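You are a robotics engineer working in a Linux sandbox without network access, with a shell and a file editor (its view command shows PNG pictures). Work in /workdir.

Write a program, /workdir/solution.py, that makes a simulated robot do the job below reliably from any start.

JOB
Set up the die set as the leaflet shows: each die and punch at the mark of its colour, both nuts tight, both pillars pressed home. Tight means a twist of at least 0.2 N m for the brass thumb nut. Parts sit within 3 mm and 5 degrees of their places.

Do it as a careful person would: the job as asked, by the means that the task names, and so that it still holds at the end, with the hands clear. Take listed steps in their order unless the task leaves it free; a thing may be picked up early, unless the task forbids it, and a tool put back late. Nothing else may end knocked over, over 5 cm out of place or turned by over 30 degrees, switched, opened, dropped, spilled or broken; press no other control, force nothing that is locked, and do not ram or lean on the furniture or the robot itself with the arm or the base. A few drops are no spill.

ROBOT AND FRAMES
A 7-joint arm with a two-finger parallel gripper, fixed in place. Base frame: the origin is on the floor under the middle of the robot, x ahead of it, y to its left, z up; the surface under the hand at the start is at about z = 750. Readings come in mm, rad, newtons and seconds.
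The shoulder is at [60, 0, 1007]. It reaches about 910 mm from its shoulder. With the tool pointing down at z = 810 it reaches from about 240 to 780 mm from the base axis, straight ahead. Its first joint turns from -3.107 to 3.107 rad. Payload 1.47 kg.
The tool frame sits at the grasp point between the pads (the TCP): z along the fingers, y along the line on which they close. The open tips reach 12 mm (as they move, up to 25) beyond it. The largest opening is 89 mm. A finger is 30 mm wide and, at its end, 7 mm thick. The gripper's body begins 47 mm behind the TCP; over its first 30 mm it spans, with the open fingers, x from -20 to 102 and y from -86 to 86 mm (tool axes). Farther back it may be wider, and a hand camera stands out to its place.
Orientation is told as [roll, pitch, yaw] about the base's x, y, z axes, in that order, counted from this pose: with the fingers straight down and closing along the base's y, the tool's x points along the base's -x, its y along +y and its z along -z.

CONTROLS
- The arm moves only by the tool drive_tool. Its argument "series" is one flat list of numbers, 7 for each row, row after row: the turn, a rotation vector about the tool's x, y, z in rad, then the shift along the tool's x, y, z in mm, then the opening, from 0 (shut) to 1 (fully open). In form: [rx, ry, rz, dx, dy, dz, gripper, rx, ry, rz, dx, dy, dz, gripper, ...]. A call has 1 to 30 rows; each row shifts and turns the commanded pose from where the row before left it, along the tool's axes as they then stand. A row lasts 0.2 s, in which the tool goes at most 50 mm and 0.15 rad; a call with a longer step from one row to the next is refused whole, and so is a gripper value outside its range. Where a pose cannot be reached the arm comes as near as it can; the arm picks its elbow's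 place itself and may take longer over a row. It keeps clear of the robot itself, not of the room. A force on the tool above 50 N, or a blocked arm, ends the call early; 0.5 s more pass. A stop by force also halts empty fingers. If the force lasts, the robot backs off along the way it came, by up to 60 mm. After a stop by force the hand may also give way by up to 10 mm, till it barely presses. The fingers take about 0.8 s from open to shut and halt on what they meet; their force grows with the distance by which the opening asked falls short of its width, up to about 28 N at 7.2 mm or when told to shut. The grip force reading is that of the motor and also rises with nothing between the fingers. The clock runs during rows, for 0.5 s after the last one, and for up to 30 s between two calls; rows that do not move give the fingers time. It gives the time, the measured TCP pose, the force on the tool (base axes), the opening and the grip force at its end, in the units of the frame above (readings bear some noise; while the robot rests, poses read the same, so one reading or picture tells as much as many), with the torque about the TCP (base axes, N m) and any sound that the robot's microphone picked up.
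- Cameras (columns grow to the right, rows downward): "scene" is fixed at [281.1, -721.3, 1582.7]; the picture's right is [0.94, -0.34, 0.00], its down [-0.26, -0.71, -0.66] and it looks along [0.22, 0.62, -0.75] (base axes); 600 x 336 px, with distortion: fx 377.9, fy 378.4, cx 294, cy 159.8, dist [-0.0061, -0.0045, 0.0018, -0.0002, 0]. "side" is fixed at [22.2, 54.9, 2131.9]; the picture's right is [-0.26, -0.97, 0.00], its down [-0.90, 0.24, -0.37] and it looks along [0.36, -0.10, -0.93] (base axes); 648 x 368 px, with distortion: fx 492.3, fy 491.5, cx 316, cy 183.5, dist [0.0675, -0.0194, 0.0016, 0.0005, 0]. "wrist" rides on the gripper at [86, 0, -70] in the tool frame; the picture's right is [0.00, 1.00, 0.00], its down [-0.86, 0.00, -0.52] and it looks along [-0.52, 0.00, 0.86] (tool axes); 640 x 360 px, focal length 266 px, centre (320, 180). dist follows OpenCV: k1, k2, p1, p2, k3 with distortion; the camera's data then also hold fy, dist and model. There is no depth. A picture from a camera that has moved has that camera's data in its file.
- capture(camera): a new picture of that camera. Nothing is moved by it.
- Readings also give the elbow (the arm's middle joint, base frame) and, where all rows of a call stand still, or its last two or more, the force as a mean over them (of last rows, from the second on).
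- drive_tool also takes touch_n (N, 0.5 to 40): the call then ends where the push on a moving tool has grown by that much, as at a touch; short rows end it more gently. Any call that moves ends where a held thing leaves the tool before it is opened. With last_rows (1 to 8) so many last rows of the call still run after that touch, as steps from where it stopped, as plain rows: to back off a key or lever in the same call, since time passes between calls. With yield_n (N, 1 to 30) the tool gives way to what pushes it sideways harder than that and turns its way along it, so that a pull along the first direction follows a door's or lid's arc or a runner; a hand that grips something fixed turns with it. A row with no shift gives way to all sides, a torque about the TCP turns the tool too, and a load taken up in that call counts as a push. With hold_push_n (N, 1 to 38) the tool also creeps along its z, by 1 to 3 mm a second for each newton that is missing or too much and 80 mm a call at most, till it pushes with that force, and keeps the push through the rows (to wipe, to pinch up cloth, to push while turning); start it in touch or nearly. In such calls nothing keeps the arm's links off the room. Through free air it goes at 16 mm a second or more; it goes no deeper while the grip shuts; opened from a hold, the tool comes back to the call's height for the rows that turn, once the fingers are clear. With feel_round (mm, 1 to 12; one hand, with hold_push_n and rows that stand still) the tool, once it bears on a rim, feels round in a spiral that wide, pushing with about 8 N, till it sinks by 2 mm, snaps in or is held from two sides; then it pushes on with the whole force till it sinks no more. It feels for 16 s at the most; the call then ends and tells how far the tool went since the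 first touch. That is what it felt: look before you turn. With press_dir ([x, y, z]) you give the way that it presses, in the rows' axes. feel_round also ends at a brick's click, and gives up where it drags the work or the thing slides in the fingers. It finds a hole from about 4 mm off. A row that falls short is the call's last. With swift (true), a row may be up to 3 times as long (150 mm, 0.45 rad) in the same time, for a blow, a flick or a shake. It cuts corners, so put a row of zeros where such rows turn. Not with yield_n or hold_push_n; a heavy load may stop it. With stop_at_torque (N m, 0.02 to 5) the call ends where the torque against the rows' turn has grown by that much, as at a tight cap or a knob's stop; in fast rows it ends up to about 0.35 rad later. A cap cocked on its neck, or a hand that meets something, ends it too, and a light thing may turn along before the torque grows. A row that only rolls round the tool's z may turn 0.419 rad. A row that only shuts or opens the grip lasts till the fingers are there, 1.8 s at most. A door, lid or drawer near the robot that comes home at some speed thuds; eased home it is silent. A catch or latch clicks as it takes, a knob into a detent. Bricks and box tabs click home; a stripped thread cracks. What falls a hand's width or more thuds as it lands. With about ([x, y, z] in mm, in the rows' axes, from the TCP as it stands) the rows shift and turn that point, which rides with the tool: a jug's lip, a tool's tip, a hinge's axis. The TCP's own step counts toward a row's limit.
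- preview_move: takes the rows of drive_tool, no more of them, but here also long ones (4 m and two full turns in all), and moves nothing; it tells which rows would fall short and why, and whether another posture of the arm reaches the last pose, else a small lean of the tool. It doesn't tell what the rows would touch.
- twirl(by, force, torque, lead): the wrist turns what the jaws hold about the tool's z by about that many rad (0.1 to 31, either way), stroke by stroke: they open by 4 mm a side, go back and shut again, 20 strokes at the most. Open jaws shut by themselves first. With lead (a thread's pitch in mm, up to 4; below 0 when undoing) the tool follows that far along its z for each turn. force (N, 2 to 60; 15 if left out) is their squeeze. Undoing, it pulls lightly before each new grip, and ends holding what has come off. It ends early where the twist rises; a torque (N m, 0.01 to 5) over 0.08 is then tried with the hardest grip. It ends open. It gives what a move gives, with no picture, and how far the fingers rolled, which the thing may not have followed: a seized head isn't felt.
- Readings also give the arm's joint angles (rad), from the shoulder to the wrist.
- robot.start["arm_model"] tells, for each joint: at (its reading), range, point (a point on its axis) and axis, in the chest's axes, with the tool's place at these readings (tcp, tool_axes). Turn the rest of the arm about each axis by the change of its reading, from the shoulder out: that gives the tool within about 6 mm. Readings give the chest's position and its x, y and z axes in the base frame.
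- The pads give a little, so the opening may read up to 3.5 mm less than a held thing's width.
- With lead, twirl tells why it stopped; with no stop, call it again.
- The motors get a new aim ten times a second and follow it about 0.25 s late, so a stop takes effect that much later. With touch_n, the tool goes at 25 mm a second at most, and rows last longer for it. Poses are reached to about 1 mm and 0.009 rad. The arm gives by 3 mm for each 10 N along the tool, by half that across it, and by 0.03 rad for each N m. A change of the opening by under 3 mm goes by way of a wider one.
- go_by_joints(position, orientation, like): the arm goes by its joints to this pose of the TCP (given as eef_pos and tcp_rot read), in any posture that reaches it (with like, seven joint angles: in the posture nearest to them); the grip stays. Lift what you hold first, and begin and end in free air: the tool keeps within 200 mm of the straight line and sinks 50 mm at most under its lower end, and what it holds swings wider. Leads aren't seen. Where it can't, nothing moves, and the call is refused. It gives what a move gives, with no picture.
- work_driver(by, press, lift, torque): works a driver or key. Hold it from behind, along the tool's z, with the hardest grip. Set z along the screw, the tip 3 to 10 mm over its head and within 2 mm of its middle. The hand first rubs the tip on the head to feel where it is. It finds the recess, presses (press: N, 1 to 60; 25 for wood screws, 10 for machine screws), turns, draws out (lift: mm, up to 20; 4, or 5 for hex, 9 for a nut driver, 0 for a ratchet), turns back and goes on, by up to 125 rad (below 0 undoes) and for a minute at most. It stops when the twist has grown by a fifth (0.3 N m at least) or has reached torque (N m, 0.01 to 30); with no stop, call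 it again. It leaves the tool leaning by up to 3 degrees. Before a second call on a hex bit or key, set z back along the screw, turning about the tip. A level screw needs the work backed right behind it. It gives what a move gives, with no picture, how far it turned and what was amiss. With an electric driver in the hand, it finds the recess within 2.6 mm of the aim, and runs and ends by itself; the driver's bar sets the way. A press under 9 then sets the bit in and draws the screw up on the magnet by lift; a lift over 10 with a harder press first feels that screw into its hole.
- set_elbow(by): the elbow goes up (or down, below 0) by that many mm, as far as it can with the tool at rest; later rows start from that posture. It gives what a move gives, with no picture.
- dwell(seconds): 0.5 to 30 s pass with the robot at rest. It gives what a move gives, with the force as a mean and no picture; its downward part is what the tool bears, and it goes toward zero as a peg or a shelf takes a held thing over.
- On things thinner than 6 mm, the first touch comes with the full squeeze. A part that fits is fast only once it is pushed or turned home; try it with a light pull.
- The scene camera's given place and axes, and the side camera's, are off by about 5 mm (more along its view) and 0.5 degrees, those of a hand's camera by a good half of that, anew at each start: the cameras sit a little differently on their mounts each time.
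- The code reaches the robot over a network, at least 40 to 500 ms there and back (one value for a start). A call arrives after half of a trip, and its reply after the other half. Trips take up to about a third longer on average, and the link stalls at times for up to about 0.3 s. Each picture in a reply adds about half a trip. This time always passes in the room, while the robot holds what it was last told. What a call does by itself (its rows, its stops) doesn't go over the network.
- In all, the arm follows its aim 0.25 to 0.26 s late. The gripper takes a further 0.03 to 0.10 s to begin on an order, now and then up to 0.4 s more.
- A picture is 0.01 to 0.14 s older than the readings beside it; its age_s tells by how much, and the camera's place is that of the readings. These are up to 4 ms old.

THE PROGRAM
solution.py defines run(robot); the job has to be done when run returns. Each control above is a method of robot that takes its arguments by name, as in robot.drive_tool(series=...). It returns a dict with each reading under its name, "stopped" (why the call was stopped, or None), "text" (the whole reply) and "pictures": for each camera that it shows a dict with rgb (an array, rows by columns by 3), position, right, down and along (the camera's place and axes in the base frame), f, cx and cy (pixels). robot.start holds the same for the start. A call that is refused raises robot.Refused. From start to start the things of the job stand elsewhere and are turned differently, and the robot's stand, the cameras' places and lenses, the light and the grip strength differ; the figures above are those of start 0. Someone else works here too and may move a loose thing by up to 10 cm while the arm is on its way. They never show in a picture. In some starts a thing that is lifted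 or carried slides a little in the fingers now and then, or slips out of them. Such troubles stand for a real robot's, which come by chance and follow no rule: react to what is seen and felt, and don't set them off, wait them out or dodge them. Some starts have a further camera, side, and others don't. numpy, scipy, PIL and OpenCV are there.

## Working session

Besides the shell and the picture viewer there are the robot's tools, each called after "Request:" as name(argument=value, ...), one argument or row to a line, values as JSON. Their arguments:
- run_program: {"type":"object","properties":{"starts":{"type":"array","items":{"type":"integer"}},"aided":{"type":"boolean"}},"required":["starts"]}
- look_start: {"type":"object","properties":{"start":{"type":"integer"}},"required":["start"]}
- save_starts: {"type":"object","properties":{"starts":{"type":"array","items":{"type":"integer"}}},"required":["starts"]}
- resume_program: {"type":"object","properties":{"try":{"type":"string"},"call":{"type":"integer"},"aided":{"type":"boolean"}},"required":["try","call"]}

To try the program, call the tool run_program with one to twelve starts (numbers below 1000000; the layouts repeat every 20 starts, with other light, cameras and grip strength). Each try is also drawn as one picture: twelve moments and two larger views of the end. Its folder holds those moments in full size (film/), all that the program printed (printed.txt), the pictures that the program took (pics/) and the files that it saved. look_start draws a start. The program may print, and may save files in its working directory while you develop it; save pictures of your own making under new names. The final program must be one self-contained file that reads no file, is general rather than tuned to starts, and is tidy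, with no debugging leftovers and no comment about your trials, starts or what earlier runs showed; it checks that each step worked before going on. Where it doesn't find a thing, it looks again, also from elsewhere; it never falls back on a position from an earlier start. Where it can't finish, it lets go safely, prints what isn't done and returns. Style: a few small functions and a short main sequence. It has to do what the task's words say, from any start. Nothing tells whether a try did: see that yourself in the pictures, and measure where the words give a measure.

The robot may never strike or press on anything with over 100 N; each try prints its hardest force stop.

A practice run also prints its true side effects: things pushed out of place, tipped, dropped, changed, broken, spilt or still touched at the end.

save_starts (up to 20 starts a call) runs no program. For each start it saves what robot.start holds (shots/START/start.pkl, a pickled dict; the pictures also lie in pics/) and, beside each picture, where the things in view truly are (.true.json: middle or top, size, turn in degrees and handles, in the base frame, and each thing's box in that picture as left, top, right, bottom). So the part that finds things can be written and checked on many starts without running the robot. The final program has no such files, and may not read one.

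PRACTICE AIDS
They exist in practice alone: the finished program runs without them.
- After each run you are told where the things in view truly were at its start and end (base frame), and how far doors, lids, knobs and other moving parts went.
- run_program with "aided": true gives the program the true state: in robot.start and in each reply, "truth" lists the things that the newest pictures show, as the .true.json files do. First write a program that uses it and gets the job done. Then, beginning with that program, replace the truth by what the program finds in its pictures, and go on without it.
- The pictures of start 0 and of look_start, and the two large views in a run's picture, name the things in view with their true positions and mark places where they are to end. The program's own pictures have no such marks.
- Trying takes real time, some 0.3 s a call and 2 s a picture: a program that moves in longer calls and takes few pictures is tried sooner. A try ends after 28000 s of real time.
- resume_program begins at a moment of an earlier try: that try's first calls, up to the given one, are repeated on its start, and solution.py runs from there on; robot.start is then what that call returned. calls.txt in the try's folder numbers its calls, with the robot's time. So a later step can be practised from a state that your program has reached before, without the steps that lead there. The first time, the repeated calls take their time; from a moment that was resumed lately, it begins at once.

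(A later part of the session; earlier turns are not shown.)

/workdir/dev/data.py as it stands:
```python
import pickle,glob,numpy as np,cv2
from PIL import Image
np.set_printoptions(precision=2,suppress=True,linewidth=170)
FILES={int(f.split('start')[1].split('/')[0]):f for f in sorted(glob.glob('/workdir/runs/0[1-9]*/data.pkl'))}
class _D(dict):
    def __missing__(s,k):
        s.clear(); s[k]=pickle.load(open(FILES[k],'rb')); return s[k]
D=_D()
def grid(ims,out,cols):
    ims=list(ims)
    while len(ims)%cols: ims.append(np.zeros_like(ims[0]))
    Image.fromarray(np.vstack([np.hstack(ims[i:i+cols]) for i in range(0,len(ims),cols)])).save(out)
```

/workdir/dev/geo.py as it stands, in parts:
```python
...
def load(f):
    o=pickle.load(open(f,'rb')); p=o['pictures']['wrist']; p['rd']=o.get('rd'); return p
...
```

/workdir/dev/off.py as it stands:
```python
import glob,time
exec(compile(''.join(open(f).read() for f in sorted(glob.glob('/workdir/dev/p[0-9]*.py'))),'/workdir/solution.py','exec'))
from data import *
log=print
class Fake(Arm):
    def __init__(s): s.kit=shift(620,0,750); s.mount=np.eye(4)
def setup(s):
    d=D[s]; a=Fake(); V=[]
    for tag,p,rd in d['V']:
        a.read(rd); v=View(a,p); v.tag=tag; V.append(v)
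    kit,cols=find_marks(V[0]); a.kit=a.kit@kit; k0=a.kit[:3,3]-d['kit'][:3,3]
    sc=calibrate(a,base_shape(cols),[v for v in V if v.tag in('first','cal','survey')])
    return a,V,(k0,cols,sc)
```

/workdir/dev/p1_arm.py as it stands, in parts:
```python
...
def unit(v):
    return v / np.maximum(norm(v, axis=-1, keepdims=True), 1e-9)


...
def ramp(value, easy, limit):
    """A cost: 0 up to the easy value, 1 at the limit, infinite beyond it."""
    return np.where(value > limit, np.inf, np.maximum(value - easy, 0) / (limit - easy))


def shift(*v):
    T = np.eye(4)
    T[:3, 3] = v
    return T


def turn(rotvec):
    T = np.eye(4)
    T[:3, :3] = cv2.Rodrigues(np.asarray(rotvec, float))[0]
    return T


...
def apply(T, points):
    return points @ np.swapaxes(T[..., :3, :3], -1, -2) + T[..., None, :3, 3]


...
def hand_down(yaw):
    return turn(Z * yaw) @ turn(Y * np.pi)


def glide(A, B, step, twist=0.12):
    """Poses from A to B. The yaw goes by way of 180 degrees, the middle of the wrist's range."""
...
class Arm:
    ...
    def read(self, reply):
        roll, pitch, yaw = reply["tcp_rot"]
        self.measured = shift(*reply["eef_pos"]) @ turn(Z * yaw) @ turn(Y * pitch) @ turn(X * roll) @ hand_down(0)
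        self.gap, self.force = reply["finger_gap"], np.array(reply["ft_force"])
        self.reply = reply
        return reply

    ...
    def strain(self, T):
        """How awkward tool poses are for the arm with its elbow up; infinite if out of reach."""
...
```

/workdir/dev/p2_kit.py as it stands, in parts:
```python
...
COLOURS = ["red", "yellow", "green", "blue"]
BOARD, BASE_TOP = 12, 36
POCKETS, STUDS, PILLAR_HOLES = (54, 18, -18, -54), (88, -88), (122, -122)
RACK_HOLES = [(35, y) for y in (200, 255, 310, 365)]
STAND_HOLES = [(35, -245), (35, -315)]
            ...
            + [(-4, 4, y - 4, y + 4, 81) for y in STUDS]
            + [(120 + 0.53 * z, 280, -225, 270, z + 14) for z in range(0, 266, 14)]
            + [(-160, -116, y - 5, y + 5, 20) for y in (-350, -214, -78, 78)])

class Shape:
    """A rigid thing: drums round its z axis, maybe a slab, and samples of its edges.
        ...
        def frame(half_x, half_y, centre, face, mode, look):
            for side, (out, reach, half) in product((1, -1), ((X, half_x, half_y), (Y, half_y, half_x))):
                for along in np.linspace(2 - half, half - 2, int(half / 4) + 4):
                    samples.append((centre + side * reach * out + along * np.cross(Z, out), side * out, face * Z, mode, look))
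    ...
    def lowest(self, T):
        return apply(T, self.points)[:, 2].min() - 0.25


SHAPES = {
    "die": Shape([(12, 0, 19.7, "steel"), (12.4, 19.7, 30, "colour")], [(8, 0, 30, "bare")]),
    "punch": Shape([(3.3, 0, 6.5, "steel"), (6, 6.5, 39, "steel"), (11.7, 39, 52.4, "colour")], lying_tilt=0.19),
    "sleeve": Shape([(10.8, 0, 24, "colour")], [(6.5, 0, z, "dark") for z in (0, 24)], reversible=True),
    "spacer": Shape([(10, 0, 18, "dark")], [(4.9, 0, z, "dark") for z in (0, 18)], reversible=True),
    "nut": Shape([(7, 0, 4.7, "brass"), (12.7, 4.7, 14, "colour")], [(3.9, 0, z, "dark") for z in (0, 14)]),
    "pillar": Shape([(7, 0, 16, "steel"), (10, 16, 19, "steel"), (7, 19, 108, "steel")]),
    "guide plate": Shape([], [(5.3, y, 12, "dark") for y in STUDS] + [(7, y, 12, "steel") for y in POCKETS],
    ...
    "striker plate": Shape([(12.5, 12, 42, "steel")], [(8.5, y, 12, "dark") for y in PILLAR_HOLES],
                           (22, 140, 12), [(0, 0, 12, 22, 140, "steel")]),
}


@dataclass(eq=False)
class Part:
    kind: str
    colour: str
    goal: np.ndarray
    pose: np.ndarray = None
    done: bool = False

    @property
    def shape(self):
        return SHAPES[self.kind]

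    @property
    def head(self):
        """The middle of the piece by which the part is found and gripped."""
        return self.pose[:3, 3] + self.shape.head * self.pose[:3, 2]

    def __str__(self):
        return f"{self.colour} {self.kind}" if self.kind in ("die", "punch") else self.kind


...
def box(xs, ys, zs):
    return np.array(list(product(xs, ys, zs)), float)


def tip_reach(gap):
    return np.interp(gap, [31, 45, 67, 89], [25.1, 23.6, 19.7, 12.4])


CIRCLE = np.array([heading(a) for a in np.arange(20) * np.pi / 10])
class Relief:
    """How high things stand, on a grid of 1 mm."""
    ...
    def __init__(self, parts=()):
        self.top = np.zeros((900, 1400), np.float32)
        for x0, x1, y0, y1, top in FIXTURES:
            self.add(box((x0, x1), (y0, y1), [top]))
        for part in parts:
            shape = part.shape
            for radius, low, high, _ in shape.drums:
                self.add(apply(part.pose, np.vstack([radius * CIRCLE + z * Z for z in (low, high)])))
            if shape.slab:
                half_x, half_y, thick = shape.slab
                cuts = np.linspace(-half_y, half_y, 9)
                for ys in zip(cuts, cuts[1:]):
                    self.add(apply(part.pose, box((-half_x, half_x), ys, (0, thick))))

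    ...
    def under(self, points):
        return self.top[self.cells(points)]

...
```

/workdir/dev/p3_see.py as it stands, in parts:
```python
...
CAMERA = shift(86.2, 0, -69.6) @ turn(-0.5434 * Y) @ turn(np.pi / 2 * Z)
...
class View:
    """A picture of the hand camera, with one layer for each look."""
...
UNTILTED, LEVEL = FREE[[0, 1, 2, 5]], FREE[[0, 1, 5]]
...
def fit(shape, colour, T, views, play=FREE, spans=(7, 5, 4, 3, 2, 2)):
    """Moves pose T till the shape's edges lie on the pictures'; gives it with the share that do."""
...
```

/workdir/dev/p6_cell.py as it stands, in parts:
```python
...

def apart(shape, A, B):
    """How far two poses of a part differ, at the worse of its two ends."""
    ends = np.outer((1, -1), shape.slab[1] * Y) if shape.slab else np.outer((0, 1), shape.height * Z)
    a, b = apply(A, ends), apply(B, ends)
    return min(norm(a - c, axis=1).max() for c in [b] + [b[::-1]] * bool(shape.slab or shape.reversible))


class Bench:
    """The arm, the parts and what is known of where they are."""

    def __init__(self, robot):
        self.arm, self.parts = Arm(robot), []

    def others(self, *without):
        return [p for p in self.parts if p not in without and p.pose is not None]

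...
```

View /workdir/tmp/a.png

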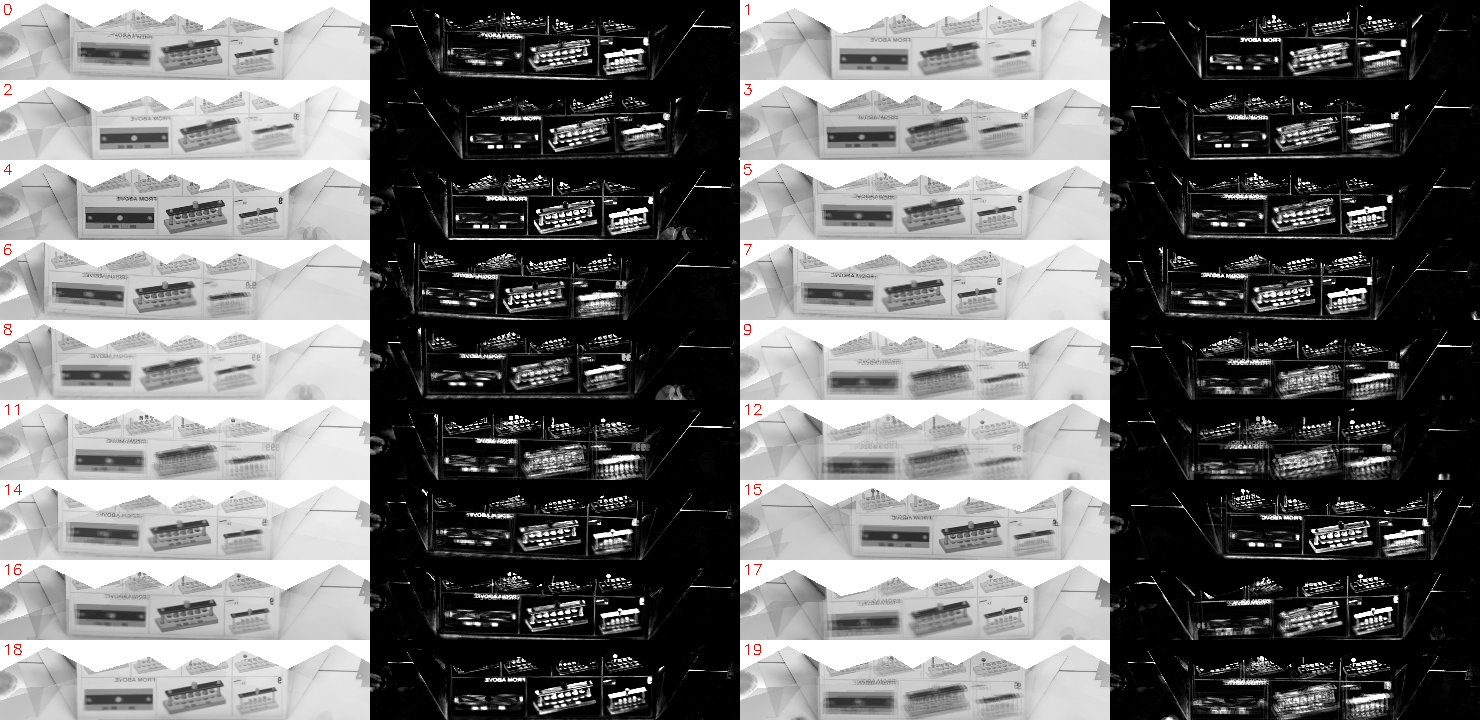

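```bash
cd /workdir && cat > dev/p5_plan.py <<'E'


# ---------------------------------------------------------------- planning

@lru_cache(64)
def hand_points(gap):
    """Points of the fingers, tips first, and of the rest of the hand, in the tool's frame."""
    def steps(a, b):
        return np.linspace(a, b, int(abs(b - a) / 12) + 2)
    fingers = [box(np.linspace(-15, 15, 7), side * (gap / 2 + np.linspace(0, thick, 3)), [tip_reach(gap) - back])
               for back in range(0, 56, 3) for side in (1, -1)
               for thick in [7.5 if back < 18 else 12.5 if back < 39 else 19]]
    knuckles = box(steps(-18, 18), steps(-gap / 2 - 40, gap / 2 + 40), (-33, -55, -75))
    camera = apply(CAMERA, box(steps(-14, 14), steps(-14, 14), (2, -12, -26)))
    rod, plug = np.linspace((40, 0, -115), (80, 0, -80), 6), box((-53, -42), steps(-22, 22), steps(-82, -132))
    barrel = [CIRCLE * ((38, 54, 0) if z > -190 else 60) + (6, 0, z) for z in steps(-85, -300)]
    return np.vstack(fingers), np.vstack([knuckles, camera, rod, plug, *barrel])


class Room:
    """Rates tool poses by the arm's strain and by how near the hand comes to things."""

    def __init__(self, arm, parts):
        self.arm, self.relief = arm, Relief(parts)
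        self.grown = {r: cv2.dilate(self.relief.top, cv2.getStructuringElement(cv2.MORPH_ELLIPSE, (2 * r + 1,) * 2))
                      for r in (1, 2, 4, 7, 14)}

    def headroom(self, points, *radii):
        """For each radius, the least height of the points over whatever stands that near them."""
        cells = self.relief.cells(points)
        return np.array([(points[..., 2] - self.grown[radius][cells]).min(-1) for radius in radii])

    def crowding(self, points, radii, easy, least):
        close, *wider = self.headroom(points, *radii)
        return ramp(-close, -easy, -least) + sum(0.7 * (room < least) for room in wider)

    def rate(self, tools, gap, cost=0.0, limit=np.inf, level=True):
        """Adds what each tool pose costs, up to the limit. Only level jaws can come down round a part."""
        fingers, body = hand_points(gap)
        terms = (lambda T: ramp(np.arccos(np.clip(-T[:, 2, 2], -1, 1)), 0.5, 1.15) + ramp(abs(T[:, 2, 1]) * level, 0, 0.33),
                 lambda T: self.crowding(apply(T, fingers[:42]), [1], 3, 1.2) + 0.03 * (1 - T[:, 0, 0]),
                 lambda T: self.arm.strain(np.array([T, shift(0, 0, 100) @ T])).max(0),
                 lambda T: self.crowding(apply(T, fingers), (1, 2, 4, 7), 1.3, 1.2),
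                 lambda T: self.crowding(apply(T, body), (7, 14), 12, 3))
        cost = cost + np.zeros(len(tools))
        for term in terms:
            live = cost < limit
            if live.any():
                cost[live] += term(tools[live])
        return cost

    def roomy_spots(self, near):
        """Two level places on the board or the table, well away from everything and not far from a point."""
        spots = box(range(-270, -90, 10), range(-300, 340, 10), [0])
        spots[:, 2] = self.relief.under(spots)
        bumps = cv2.morphologyEx(self.relief.top, cv2.MORPH_GRADIENT, np.ones((3, 3)))
        space = ndimage.distance_transform_edt((bumps == 0) & (self.relief.top <= BOARD))[self.relief.cells(spots)]
        merit = np.minimum(space, 55) - 0.03 * abs(norm(spots - near, axis=1) - 100) + 0.03 * spots[:, 0]
        first = spots[merit.argmax()]
        return [shift(*first), shift(*spots[np.argmax(merit - 20 * (norm(spots - first, axis=1) < 150))])]

    def raised(self, T, height):
        """The way up from pose T to this height; past 100 mm it draws in as far as the arm needs."""
        rise = max(0, height - T[2, 3])
        inward = -unit((self.arm.kit @ T)[:3, 3] * (1, 1, 0))
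        tops = np.array([shift(*inward * draw + rise * Z) @ T for draw in range(0, 150, 10)])
        return [shift(0, 0, min(rise, 100)) @ T, tops[np.isfinite(self.arm.strain(tops)).argmax()]]

    def route(self, A, B, points):
        """The way up from A, and down to B, that takes these points of the hand well over everything."""
        for height in range(80, 400, 15):
            up, down = self.raised(A, height), self.raised(B, height)[::-1]
            across = inv(self.arm.kit) @ glide(self.arm.kit @ up[1], self.arm.kit @ down[0], 10)
            swept = apply(np.array([up[1], *across]), points)
            if self.headroom(swept, 14).min() > 16 and swept[..., 2].min() > 80:
                break
        return up, down


@lru_cache(None)
def grasps(shape):
    """The ways to grip a shape, as (cost, the tool's pose in the shape's frame, width), best first."""
    found = []
    for radius, low, high, _ in [(shape.slab[0], 0, 12, None)] if shape.slab else shape.drums:
        middle, reach = max((low + high) / 2, high - 18), tip_reach(2 * radius)
        axis = np.outer(np.arange(low + 0.25, high, 0.5), Z)
        wider = shape.points[abs(shape.points[:, 0]) > radius + 1]
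        for pitch, x, depth in product(np.radians(range(-180, 180, 5)), range(-12, 13, 3), (-2, 0, 2, 4, 6, 8, 11)):
            G = shift(0, 0, middle) @ hand_down(np.pi / 2) @ turn(Y * pitch) @ shift(-x, 0, depth - reach)
            held, in_the_way = (np.sum((abs(p[:, 0]) < 15 + margin) & (p[:, 2] < reach + margin)) / 2
                                for p, margin in ((apply(inv(G), axis), -1.3), (apply(inv(G), wider), 2.5)))
            if held >= 3.5 and not in_the_way:
                loose = ((16 if shape.height > 60 else 7) / held) ** 2
                found.append((loose + abs(pitch) + abs(x) / 20 + depth / 50 + 2 * (radius < shape.radius), G, 2 * radius))
    for x, depth in () if shape.long else product(range(-10, 11, 5), (0, 3, 6)):
        by_the_ends = shift(0, 0, shape.height / 2) @ turn(X * np.pi / 2) @ shift(-x, 0, depth - tip_reach(shape.height))
        found.append((5 + abs(x) / 20 - depth / 5, by_the_ends, shape.height))
    return sorted(found, key=lambda grasp: grasp[0])


@dataclass
class Plan:
    """Where the tool takes a part and where it leaves it, how it holds it, and how deep the part goes in."""
    cost: float = np.inf
    take: np.ndarray = None
    leave: np.ndarray = None
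    grasp: np.ndarray = None
    width: float = 0
    depth: float = 0
    final: bool = False


def improve(best, room, part, goals, handicap):
    """The cheapest plan that leaves the part at one of these goals, if it beats the best so far."""
    shape = part.shape
    spins = np.array([turn(Z * a) for a in np.radians(range(0, 360, 180 if shape.slab else 10))])
    pose = part.pose if shape.slab else part.pose @ turn(Z * np.arctan2(part.pose[2, 1], part.pose[2, 0]))
    poses = [pose] + [pose @ shift(0, 0, shape.height) @ turn(Y * np.pi)] * shape.reversible
    asides = [0] if shape.long else [0, 2, -2] + [4, -4] * int(abs(pose[2, 2]) < 0.5)
    starts, start_costs = map(np.array, zip(*[(T @ spin @ shift(aside, 0, 0), 0.5 * abs(aside))
                                              for T, spin, aside in product(poses, spins, asides)]))
    ends, end_costs, depths = map(np.array, zip(*[
        (shift(0, 0, drop) @ T @ spin, 0.3 * drop, depth - drop) for T in goals
        for depth in -room.headroom(apply(T, shape.points), 2) for drop in np.arange(0, np.clip(depth - 6, 4, 10), 3)
        for spin in spins]))
    for cost, G, width in grasps(shape):
        if handicap + cost < best.cost:
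            take = room.rate(starts @ G, width + 7, handicap + cost + start_costs, best.cost)
            if take.min() < best.cost:
                total = room.rate(ends @ G, width + 5, take.min() + end_costs, best.cost)
                end = total.argmin()
                if total[end] < best.cost:
                    best = Plan(total[end] - 0.2, starts[take.argmin()] @ G, ends[end] @ G, G, width, depths[end], not handicap)
    return best


def make_plan(room, part, aside=False):
    """A plan that seats the part or else brings it to a roomy place, upright or on its side."""
    shape, spots = part.shape, room.roomy_spots(part.head)
    holes = {"punch": RACK_HOLES, "pillar": STAND_HOLES}.get(part.kind)
    standing = [shift(x, y, BOARD) for x, y in holes if room.headroom(np.array([[x, y, 40]]), 14) > 0] if holes else spots
    lying = [spot @ shift(0, 0, -shape.lowest(T)) @ T @ shift(0, 0, -shape.height / 2) @ shift(0, 0, shape.height / 2)
             for spot in spots for T in (turn(X * side * (np.pi / 2 - shape.lying_tilt)) @ shift(0, 0, -shape.height / 2) for side in (1, -1))]
    seats = [] if aside else [shift(0, 0, THREAD * (part.kind == "nut")) @ part.goal]
    plan = Plan()
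    for goals, handicap in ((seats, 0), (standing, 3 + 2 * part.stops), ([] if shape.slab else lying, 7 + 4 * part.stops)):
        goals = [T for T in goals if not handicap or apart(shape, T, part.pose) > 10]
        plan = improve(plan, room, part, goals, handicap) if goals else plan
    return plan if plan.width else None
E
python3 - <<'E'
s=open('/workdir/dev/p5_plan.py').read()
s=s.replace("""    lying = [spot @ shift(0, 0, -shape.lowest(T)) @ T @ shift(0, 0, -shape.height / 2) @ shift(0, 0, shape.height / 2)
             for spot in spots for T in (turn(X * side * (np.pi / 2 - shape.lying_tilt)) @ shift(0, 0, -shape.height / 2) for side in (1, -1))]
""","""    tipped = [turn(X * side * (np.pi / 2 - shape.lying_tilt)) @ shift(0, 0, -shape.height / 2) for side in (1, -1)]
    lying = [spot @ shift(0, 0, -shape.lowest(T)) @ T for spot in spots for T in tipped]
""")
open('/workdir/dev/p5_plan.py','w').write(s)
s=open('/workdir/dev/p2_kit.py').read()
s=s.replace("""            + [(120 + 0.53 * z, 280, -225, 270, z + 14) for z in range(0, 266, 14)]
""","")
s=s.replace("BOARD, BASE_TOP = 12, 36\n","BOARD, BASE_TOP = 12, 36\nTHREAD = 7.5  # how far above its seat a nut takes to the thread\n")
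s=s.replace("(7, 19, 108, ","(7, 19, 110, ")
s=s.replace("""(22, 140, 12), [(0, 0, 12, 22, 140, "steel")]),
""","""(22, 140, 12), [(0, 0, 12, 22, 140, "steel")]),
    "leaflet": Shape([], [], (210, 150, 12), [(0, 0, 12, 210, 150, "steel"), (130, -100, 12, 69, 11.3, "dark")]),
""")
s=s.replace("cuts = np.linspace(-half_y, half_y, 9)","cuts = np.linspace(-half_y, half_y, 2 + int(20 * abs(part.pose[2, 1])))")
s=s.replace("    done: bool = False\n","    done: bool = False\n    stops: int = 0\n")
open('/workdir/dev/p2_kit.py','w').write(s)
E
cat > tmp/t13.py <<'E'
import sys; sys.path.insert(0,'dev')
from off import *
out={}
for s in sorted(FILES):
    s%=20; a=Fake(); a.kit,a.mount,L=pickle.load(open(f'tmp/leaf{s}.pkl','rb')); V=[]
    for g,f,c,cl,d,b in L:
        v=View.__new__(View); v.arm=a; v.given,v.focal,v.centre,v.clear=g,f,c,cl; v.layers=dict(dark=d,blot=b); V.append(v)
    t=time.time()
    R=[fit(SHAPES['leaflet'],"paper",shift(126,y,0)@turn(-Z*np.pi/2)@turn(X*1.08)@shift(0,150,-12),V,LEVEL,(16,12,8,5,3)) for y in range(-60,150,15)]
    T,sc=max(R,key=lambda r:r[1]); out[s]=T
    print(s,round(sc,2),apply(T,box((210,-210),[-150],[12]))[:,:2].round().ravel(),np.array([r[1] for r in R]),round(time.time()-t))
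pickle.dump(out,open('tmp/leaflets.pkl','wb'))
E
OMP_NUM_THREADS=1 python3 tmp/t13.py
```

```text
0 0.54 [ 138. -191.  125.  229.] [0.36 0.35 0.37 0.4  0.49 0.54 0.54 0.45 0.42 0.37 0.37 0.34 0.32 0.29] 1
1 0.51 [ 125. -154.  122.  266.] [0.24 0.26 0.32 0.32 0.31 0.35 0.4  0.5  0.51 0.46 0.34 0.31 0.25 0.26] 1
2 0.54 [ 125. -153.  132.  267.] [0.27 0.29 0.35 0.35 0.34 0.39 0.47 0.54 0.54 0.54 0.42 0.38 0.38 0.35] 1
3 0.55 [ 127. -178.  138.  242.] [0.33 0.38 0.37 0.42 0.47 0.54 0.55 0.55 0.44 0.43 0.39 0.37 0.35 0.3 ] 1
4 0.53 [ 127. -181.  130.  239.] [0.31 0.35 0.33 0.38 0.44 0.53 0.53 0.52 0.43 0.41 0.39 0.38 0.34 0.29] 1
5 0.56 [ 132. -184.  131.  236.] [0.36 0.38 0.38 0.4  0.47 0.55 0.56 0.56 0.43 0.39 0.39 0.38 0.33 0.3 ] 1
6 0.4 [ 136. -244.  124.  176.] [0.33 0.37 0.4  0.35 0.31 0.29 0.27 0.28 0.26 0.23 0.19 0.19 0.2  0.21] 1
7 0.6 [ 135. -225.  126.  195.] [0.44 0.49 0.59 0.6  0.59 0.46 0.43 0.42 0.41 0.4  0.34 0.33 0.34 0.32] 1
8 0.5 [ 131. -229.  134.  191.] [0.4  0.44 0.5  0.5  0.5  0.41 0.37 0.38 0.36 0.28 0.24 0.22 0.25 0.26] 1
9 0.4 [ 117. -173.  125.  247.] [0.24 0.31 0.3  0.31 0.32 0.35 0.4  0.4  0.34 0.29 0.19 0.17 0.16 0.18] 1
11 0.42 [ 122. -201.  122.  219.] [0.36 0.35 0.34 0.37 0.42 0.41 0.37 0.31 0.29 0.27 0.26 0.22 0.16 0.18] 1
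12 0.21 [ 119. -180.  126.  240.] [0.12 0.15 0.18 0.18 0.19 0.19 0.21 0.21 0.17 0.16 0.16 0.16 0.16 0.17] 1
14 0.47 [ 137. -214.  125.  206.] [0.33 0.34 0.38 0.42 0.47 0.43 0.35 0.32 0.33 0.33 0.26 0.29 0.23 0.27] 1
15 0.52 [ 132. -110.  126.  310.] [0.22 0.21 0.2  0.23 0.26 0.33 0.33 0.33 0.35 0.38 0.51 0.52 0.42 0.36] 1
16 0.54 [ 134. -199.  126.  220.] [0.4  0.4  0.44 0.47 0.54 0.54 0.54 0.43 0.39 0.38 0.34 0.31 0.31 0.29] 1
17 0.51 [ 114. -171.  131.  249.] [0.2  0.2  0.2  0.23 0.24 0.25 0.51 0.51 0.23 0.2  0.2  0.2  0.19 0.2 ] 1
18 0.49 [ 123. -184.  129.  236.] [0.3  0.3  0.3  0.34 0.44 0.49 0.49 0.49 0.39 0.36 0.35 0.33 0.29 0.17] 1
19 0.46 [ 118. -181.  123.  239.] [0.23 0.36 0.35 0.36 0.4  0.46 0.46 0.45 0.33 0.3  0.2  0.24 0.15 0.16] 1
```

```bash
cd /workdir && python3 - <<'E'
s=open('dev/p6_cell.py').read()
i=s.index('def apart'); j=s.index('class Bench'); ap=s[i:j]
s=s[:i]+s[j:]; open('dev/p6_cell.py','w').write(s)
s=open('dev/p2_kit.py').read()
s=s.replace('@dataclass(eq=False)\nclass Part',ap+'@dataclass(eq=False)\nclass Part'); open('dev/p2_kit.py','w').write(s)
s=open('dev/p4_find.py').read()
s+='''

def find_leaflet(views):
    """The pose of the leaflet, which leans back behind the board."""
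    leaning = turn(-np.pi / 2 * Z) @ turn(1.08 * X) @ shift(0, 150, -12)
    fits = [fit(SHAPES["leaflet"], "paper", shift(*foot) @ leaning, views, LEVEL, (16, 12, 8, 5, 3))
            for foot in box((106, 118, 130, 142), range(-90, 170, 20), [0])]
    return max(fits, key=lambda f: f[1])[0]
'''
open('dev/p4_find.py','w').write(s)
s=open('tmp/t13.py').read()
i=s.index("    R=[fit"); j=s.index("pickle.dump(out")
s=s[:i]+"""    T=out[s]=find_leaflet(V); sc=fit(SHAPES['leaflet'],'paper',T,V,LEVEL,(3,))[1]
    print(s,round(sc,2),apply(T,box((210,-210),[-150],[12]))[:,:2].round().ravel(),round(time.time()-t),end=' | ')
"""+s[j:]
open('tmp/t13.py','w').write(s)
E
cat > tmp/t4.py <<'E'
import sys; sys.path.insert(0,'dev')
import off
from off import *
def play(a,steps,leaf,show=5):
    P=[p for st in steps for p in st]+[Part('leaflet','paper',None,leaf,True)]; out=[]
    for st in steps:
        todo=sorted(st,key=lambda p:p.pose[2,2]>.9); fails=0
        while todo and fails<12:
            p=todo[0]; t=time.time()
            pl=make_plan(Room(a,[q for q in P if q is not p]),p)
            if not pl:
                out.append(f'NONE {p} {p.head.round()} {p.pose[:3,2]}')
                for q in sorted((q for q in P if q is not p and not q.done),key=lambda q:norm(q.head[:2]-p.head[:2]))[:3]:
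                    pl=make_plan(Room(a,[r for r in P if r is not q]),q,True)
                    if pl: p=q; break
                else:
                    todo=todo[1:]+todo[:1]; fails+=4; continue
            lean=[round(np.degrees(np.arccos(-T[2,2].clip(-1,1)))) for T in (pl.grasp,pl.take,pl.leave)]
            end=pl.leave@inv(pl.grasp)
            if pl.cost>show or not pl.final or time.time()-t>8: out.append(f'{p} {pl.cost:.1f} w{pl.width} {lean} {"d%.0f"%(end[2,3]-p.goal[2,3]) if pl.final else "STOP"+str(end[[0,1,2,2],[3,3,3,2]].round().astype(int))} {time.time()-t:.0f}s')
            if pl.final: todo.pop(0); p.pose=p.goal; p.done=True
            else:
                low=p.shape.lowest(end); p.pose=shift(0,0,(12 if low>11 else 0)-low)@end; fails+=1; p.stops+=1
        for p in todo: p.pose=p.goal; out.append(f'FAILED {p}')
    return out
if __name__=='__main__':
  for s in sys.argv[1:]:
    kit,S=pickle.load(open(f'tmp/lay{s}.pkl','rb')); a=Fake(); a.kit=kit; t0=time.time()
    print(s,' | '.join(play(a,[[Part(*p) for p in st] for st in S],pickle.load(open('tmp/leaflets.pkl','rb'))[int(s)])),round(time.time()-t0),flush=True)
E
export OMP_NUM_THREADS=1; python3 tmp/t13.py; echo; (timeout 500 python3 tmp/t4.py 1 2 3 5 & timeout 500 python3 tmp/t4.py 0 7 16 17; wait)
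```

```text
0 0.55 [ 138. -191.  125.  229.] 5 | 1 0.56 [ 125. -155.  118.  265.] 5 | 2 0.54 [ 125. -153.  132.  267.] 4 | 3 0.55 [ 127. -178.  138.  242.] 4 | 4 0.57 [ 127. -181.  129.  239.] 4 | 5 0.58 [ 132. -185.  131.  235.] 4 | 6 0.43 [ 136. -244.  123.  176.] 4 | 7 0.66 [ 136. -226.  122.  194.] 4 | 8 0.51 [ 131. -229.  134.  191.] 4 | 9 0.44 [ 118. -173.  122.  247.] 4 | 11 0.44 [ 122. -202.  121.  218.] 4 | 12 0.35 [ 110. -180.  120.  239.] 4 | 14 0.55 [ 138. -214.  120.  205.] 4 | 15 0.61 [ 133. -111.  120.  308.] 4 | 16 0.54 [ 133. -200.  126.  220.] 4 | 17 0.52 [ 114. -171.  131.  249.] 4 | 18 0.49 [ 123. -184.  129.  236.] 5 | 19 0.65 [ 119. -183.  114.  237.] 5 | 
1 yellow die 8.8 w24.8 [65, 27, 65] STOP[-250   90    0    1] 4s | red punch 6.3 w23.4 [50, 29, 50] d3 2s 13
0 green die 8.8 w24.8 [65, 27, 65] STOP[-250  250    0    1] 4s | red punch 13.2 w23.4 [80, 1, 1] STOP[-120  276   17    0] 2s 13
2 NONE spacer [ 104. -230.    9.] [0. 0. 1.] | pillar 10.7 w14 [55, 55, 35] STOP[-250 -185   13    0] 4s | nut 14.4 w25.4 [115, 65, 25] STOP[-100 -297   28    0] 2s 11
3 spacer 6.0 w20 [60, 60, 60] d0 2s | sleeve 7.6 w21.6 [50, 40, 50] STOP[-120  330   15    1] 2s 7
7 green die 9.1 w24.8 [90, 0, 0] STOP[-120  165   25    0] 3s | green die 7.3 w24.8 [40, 50, 40] d9 2s | blue die 8.4 w24.8 [65, 27, 65] STOP[-250  330    0    1] 3s | nut 9.4 w25.4 [95, 5, 5] STOP[-100 -283   25    0] 2s | sleeve 9.7 w21.6 [75, 18, 15] STOP[-120  342   23    0] 2s | sleeve 5.6 w21.6 [65, 25, 65] d3 1s | yellow punch 12.9 w23.4 [115, 37, 36] STOP[-120  206   17    0] 2s 20
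5 blue die 8.8 w24.8 [65, 27, 65] STOP[-140  240   12    1] 3s | spacer 7.2 w20 [60, 30, 60] d9 1s | red punch 10.8 w23.4 [70, 9, 9] STOP[-120  226   17    0] 2s 10
16 NONE spacer [ 111. -262.    8.] [-0.24  0.97  0.  ] | pillar 10.7 w14 [50, 50, 40] STOP[-250 -185   13    0] 3s | NONE spacer [ 111. -262.    8.] [-0.24  0.97  0.  ] | pillar 3.8 w14 [15, 15, 15] STOP[  35 -245   12    1] 1s | NONE spacer [ 111. -262.    8.] [-0.24  0.97  0.  ] | pillar 5.8 w14 [15, 15, 15] STOP[  35 -315   12    1] 1s | NONE spacer [ 111. -262.    8.] [-0.24  0.97  0.  ] | pillar 7.8 w14 [15, 15, 15] STOP[  35 -245   12    1] 1s | NONE spacer [ 111. -262.    8.] [-0.24  0.97  0.  ] | pillar 9.8 w14 [15, 15, 15] STOP[  35 -315   12    1] 1s | NONE spacer [ 111. -262.    8.] [-0.24  0.97  0.  ] | pillar 11.8 w14 [15, 15, 15] STOP[  35 -245   12    1] 1s | NONE spacer [ 111. -262.    8.] [-0.24  0.97  0.  ] | pillar 13.8 w14 [15, 15, 15] STOP[  35 -315   12    1] 1s | NONE spacer [ 111. -262.    8.] [-0.24  0.97  0.  ] | pillar 15.8 w14 [15, 15, 15] STOP[  35 -245   12    1] 1s | NONE spacer [ 111. -262.    8.] [-0.24  0.97  0.  ] | pillar 17.8 w14 [15, 15, 15] STOP[  35 -315   12    1] 1s | NONE spacer [ 111. -262.    8.] [-0.24  0.97  0.  ] | pillar 19.8 w14 [15, 15, 15] STOP[  35 -245   12    1] 1s | NONE spacer [ 111. -262.    8.] [-0.24  0.97  0.  ] | pillar 21.8 w14 [15, 15, 15] STOP[  35 -315   12    1] 1s | NONE spacer [ 111. -262.    8.] [-0.24  0.97  0.  ] | pillar 23.8 w14 [15, 15, 15] STOP[  35 -245   12    1] 1s | FAILED spacer | FAILED spacer | sleeve 9.5 w21.6 [85, 11, 5] STOP[-120  318   23    0] 2s | sleeve 5.7 w21.6 [45, 45, 45] d3 2s 24
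17 spacer 10.4 w20 [80, 10, 10] STOP[-120  149   22    0] 1s | spacer 5.5 w20 [35, 55, 35] d6 1s | red punch 9.7 w23.4 [65, 17, 65] d0 2s 8
```

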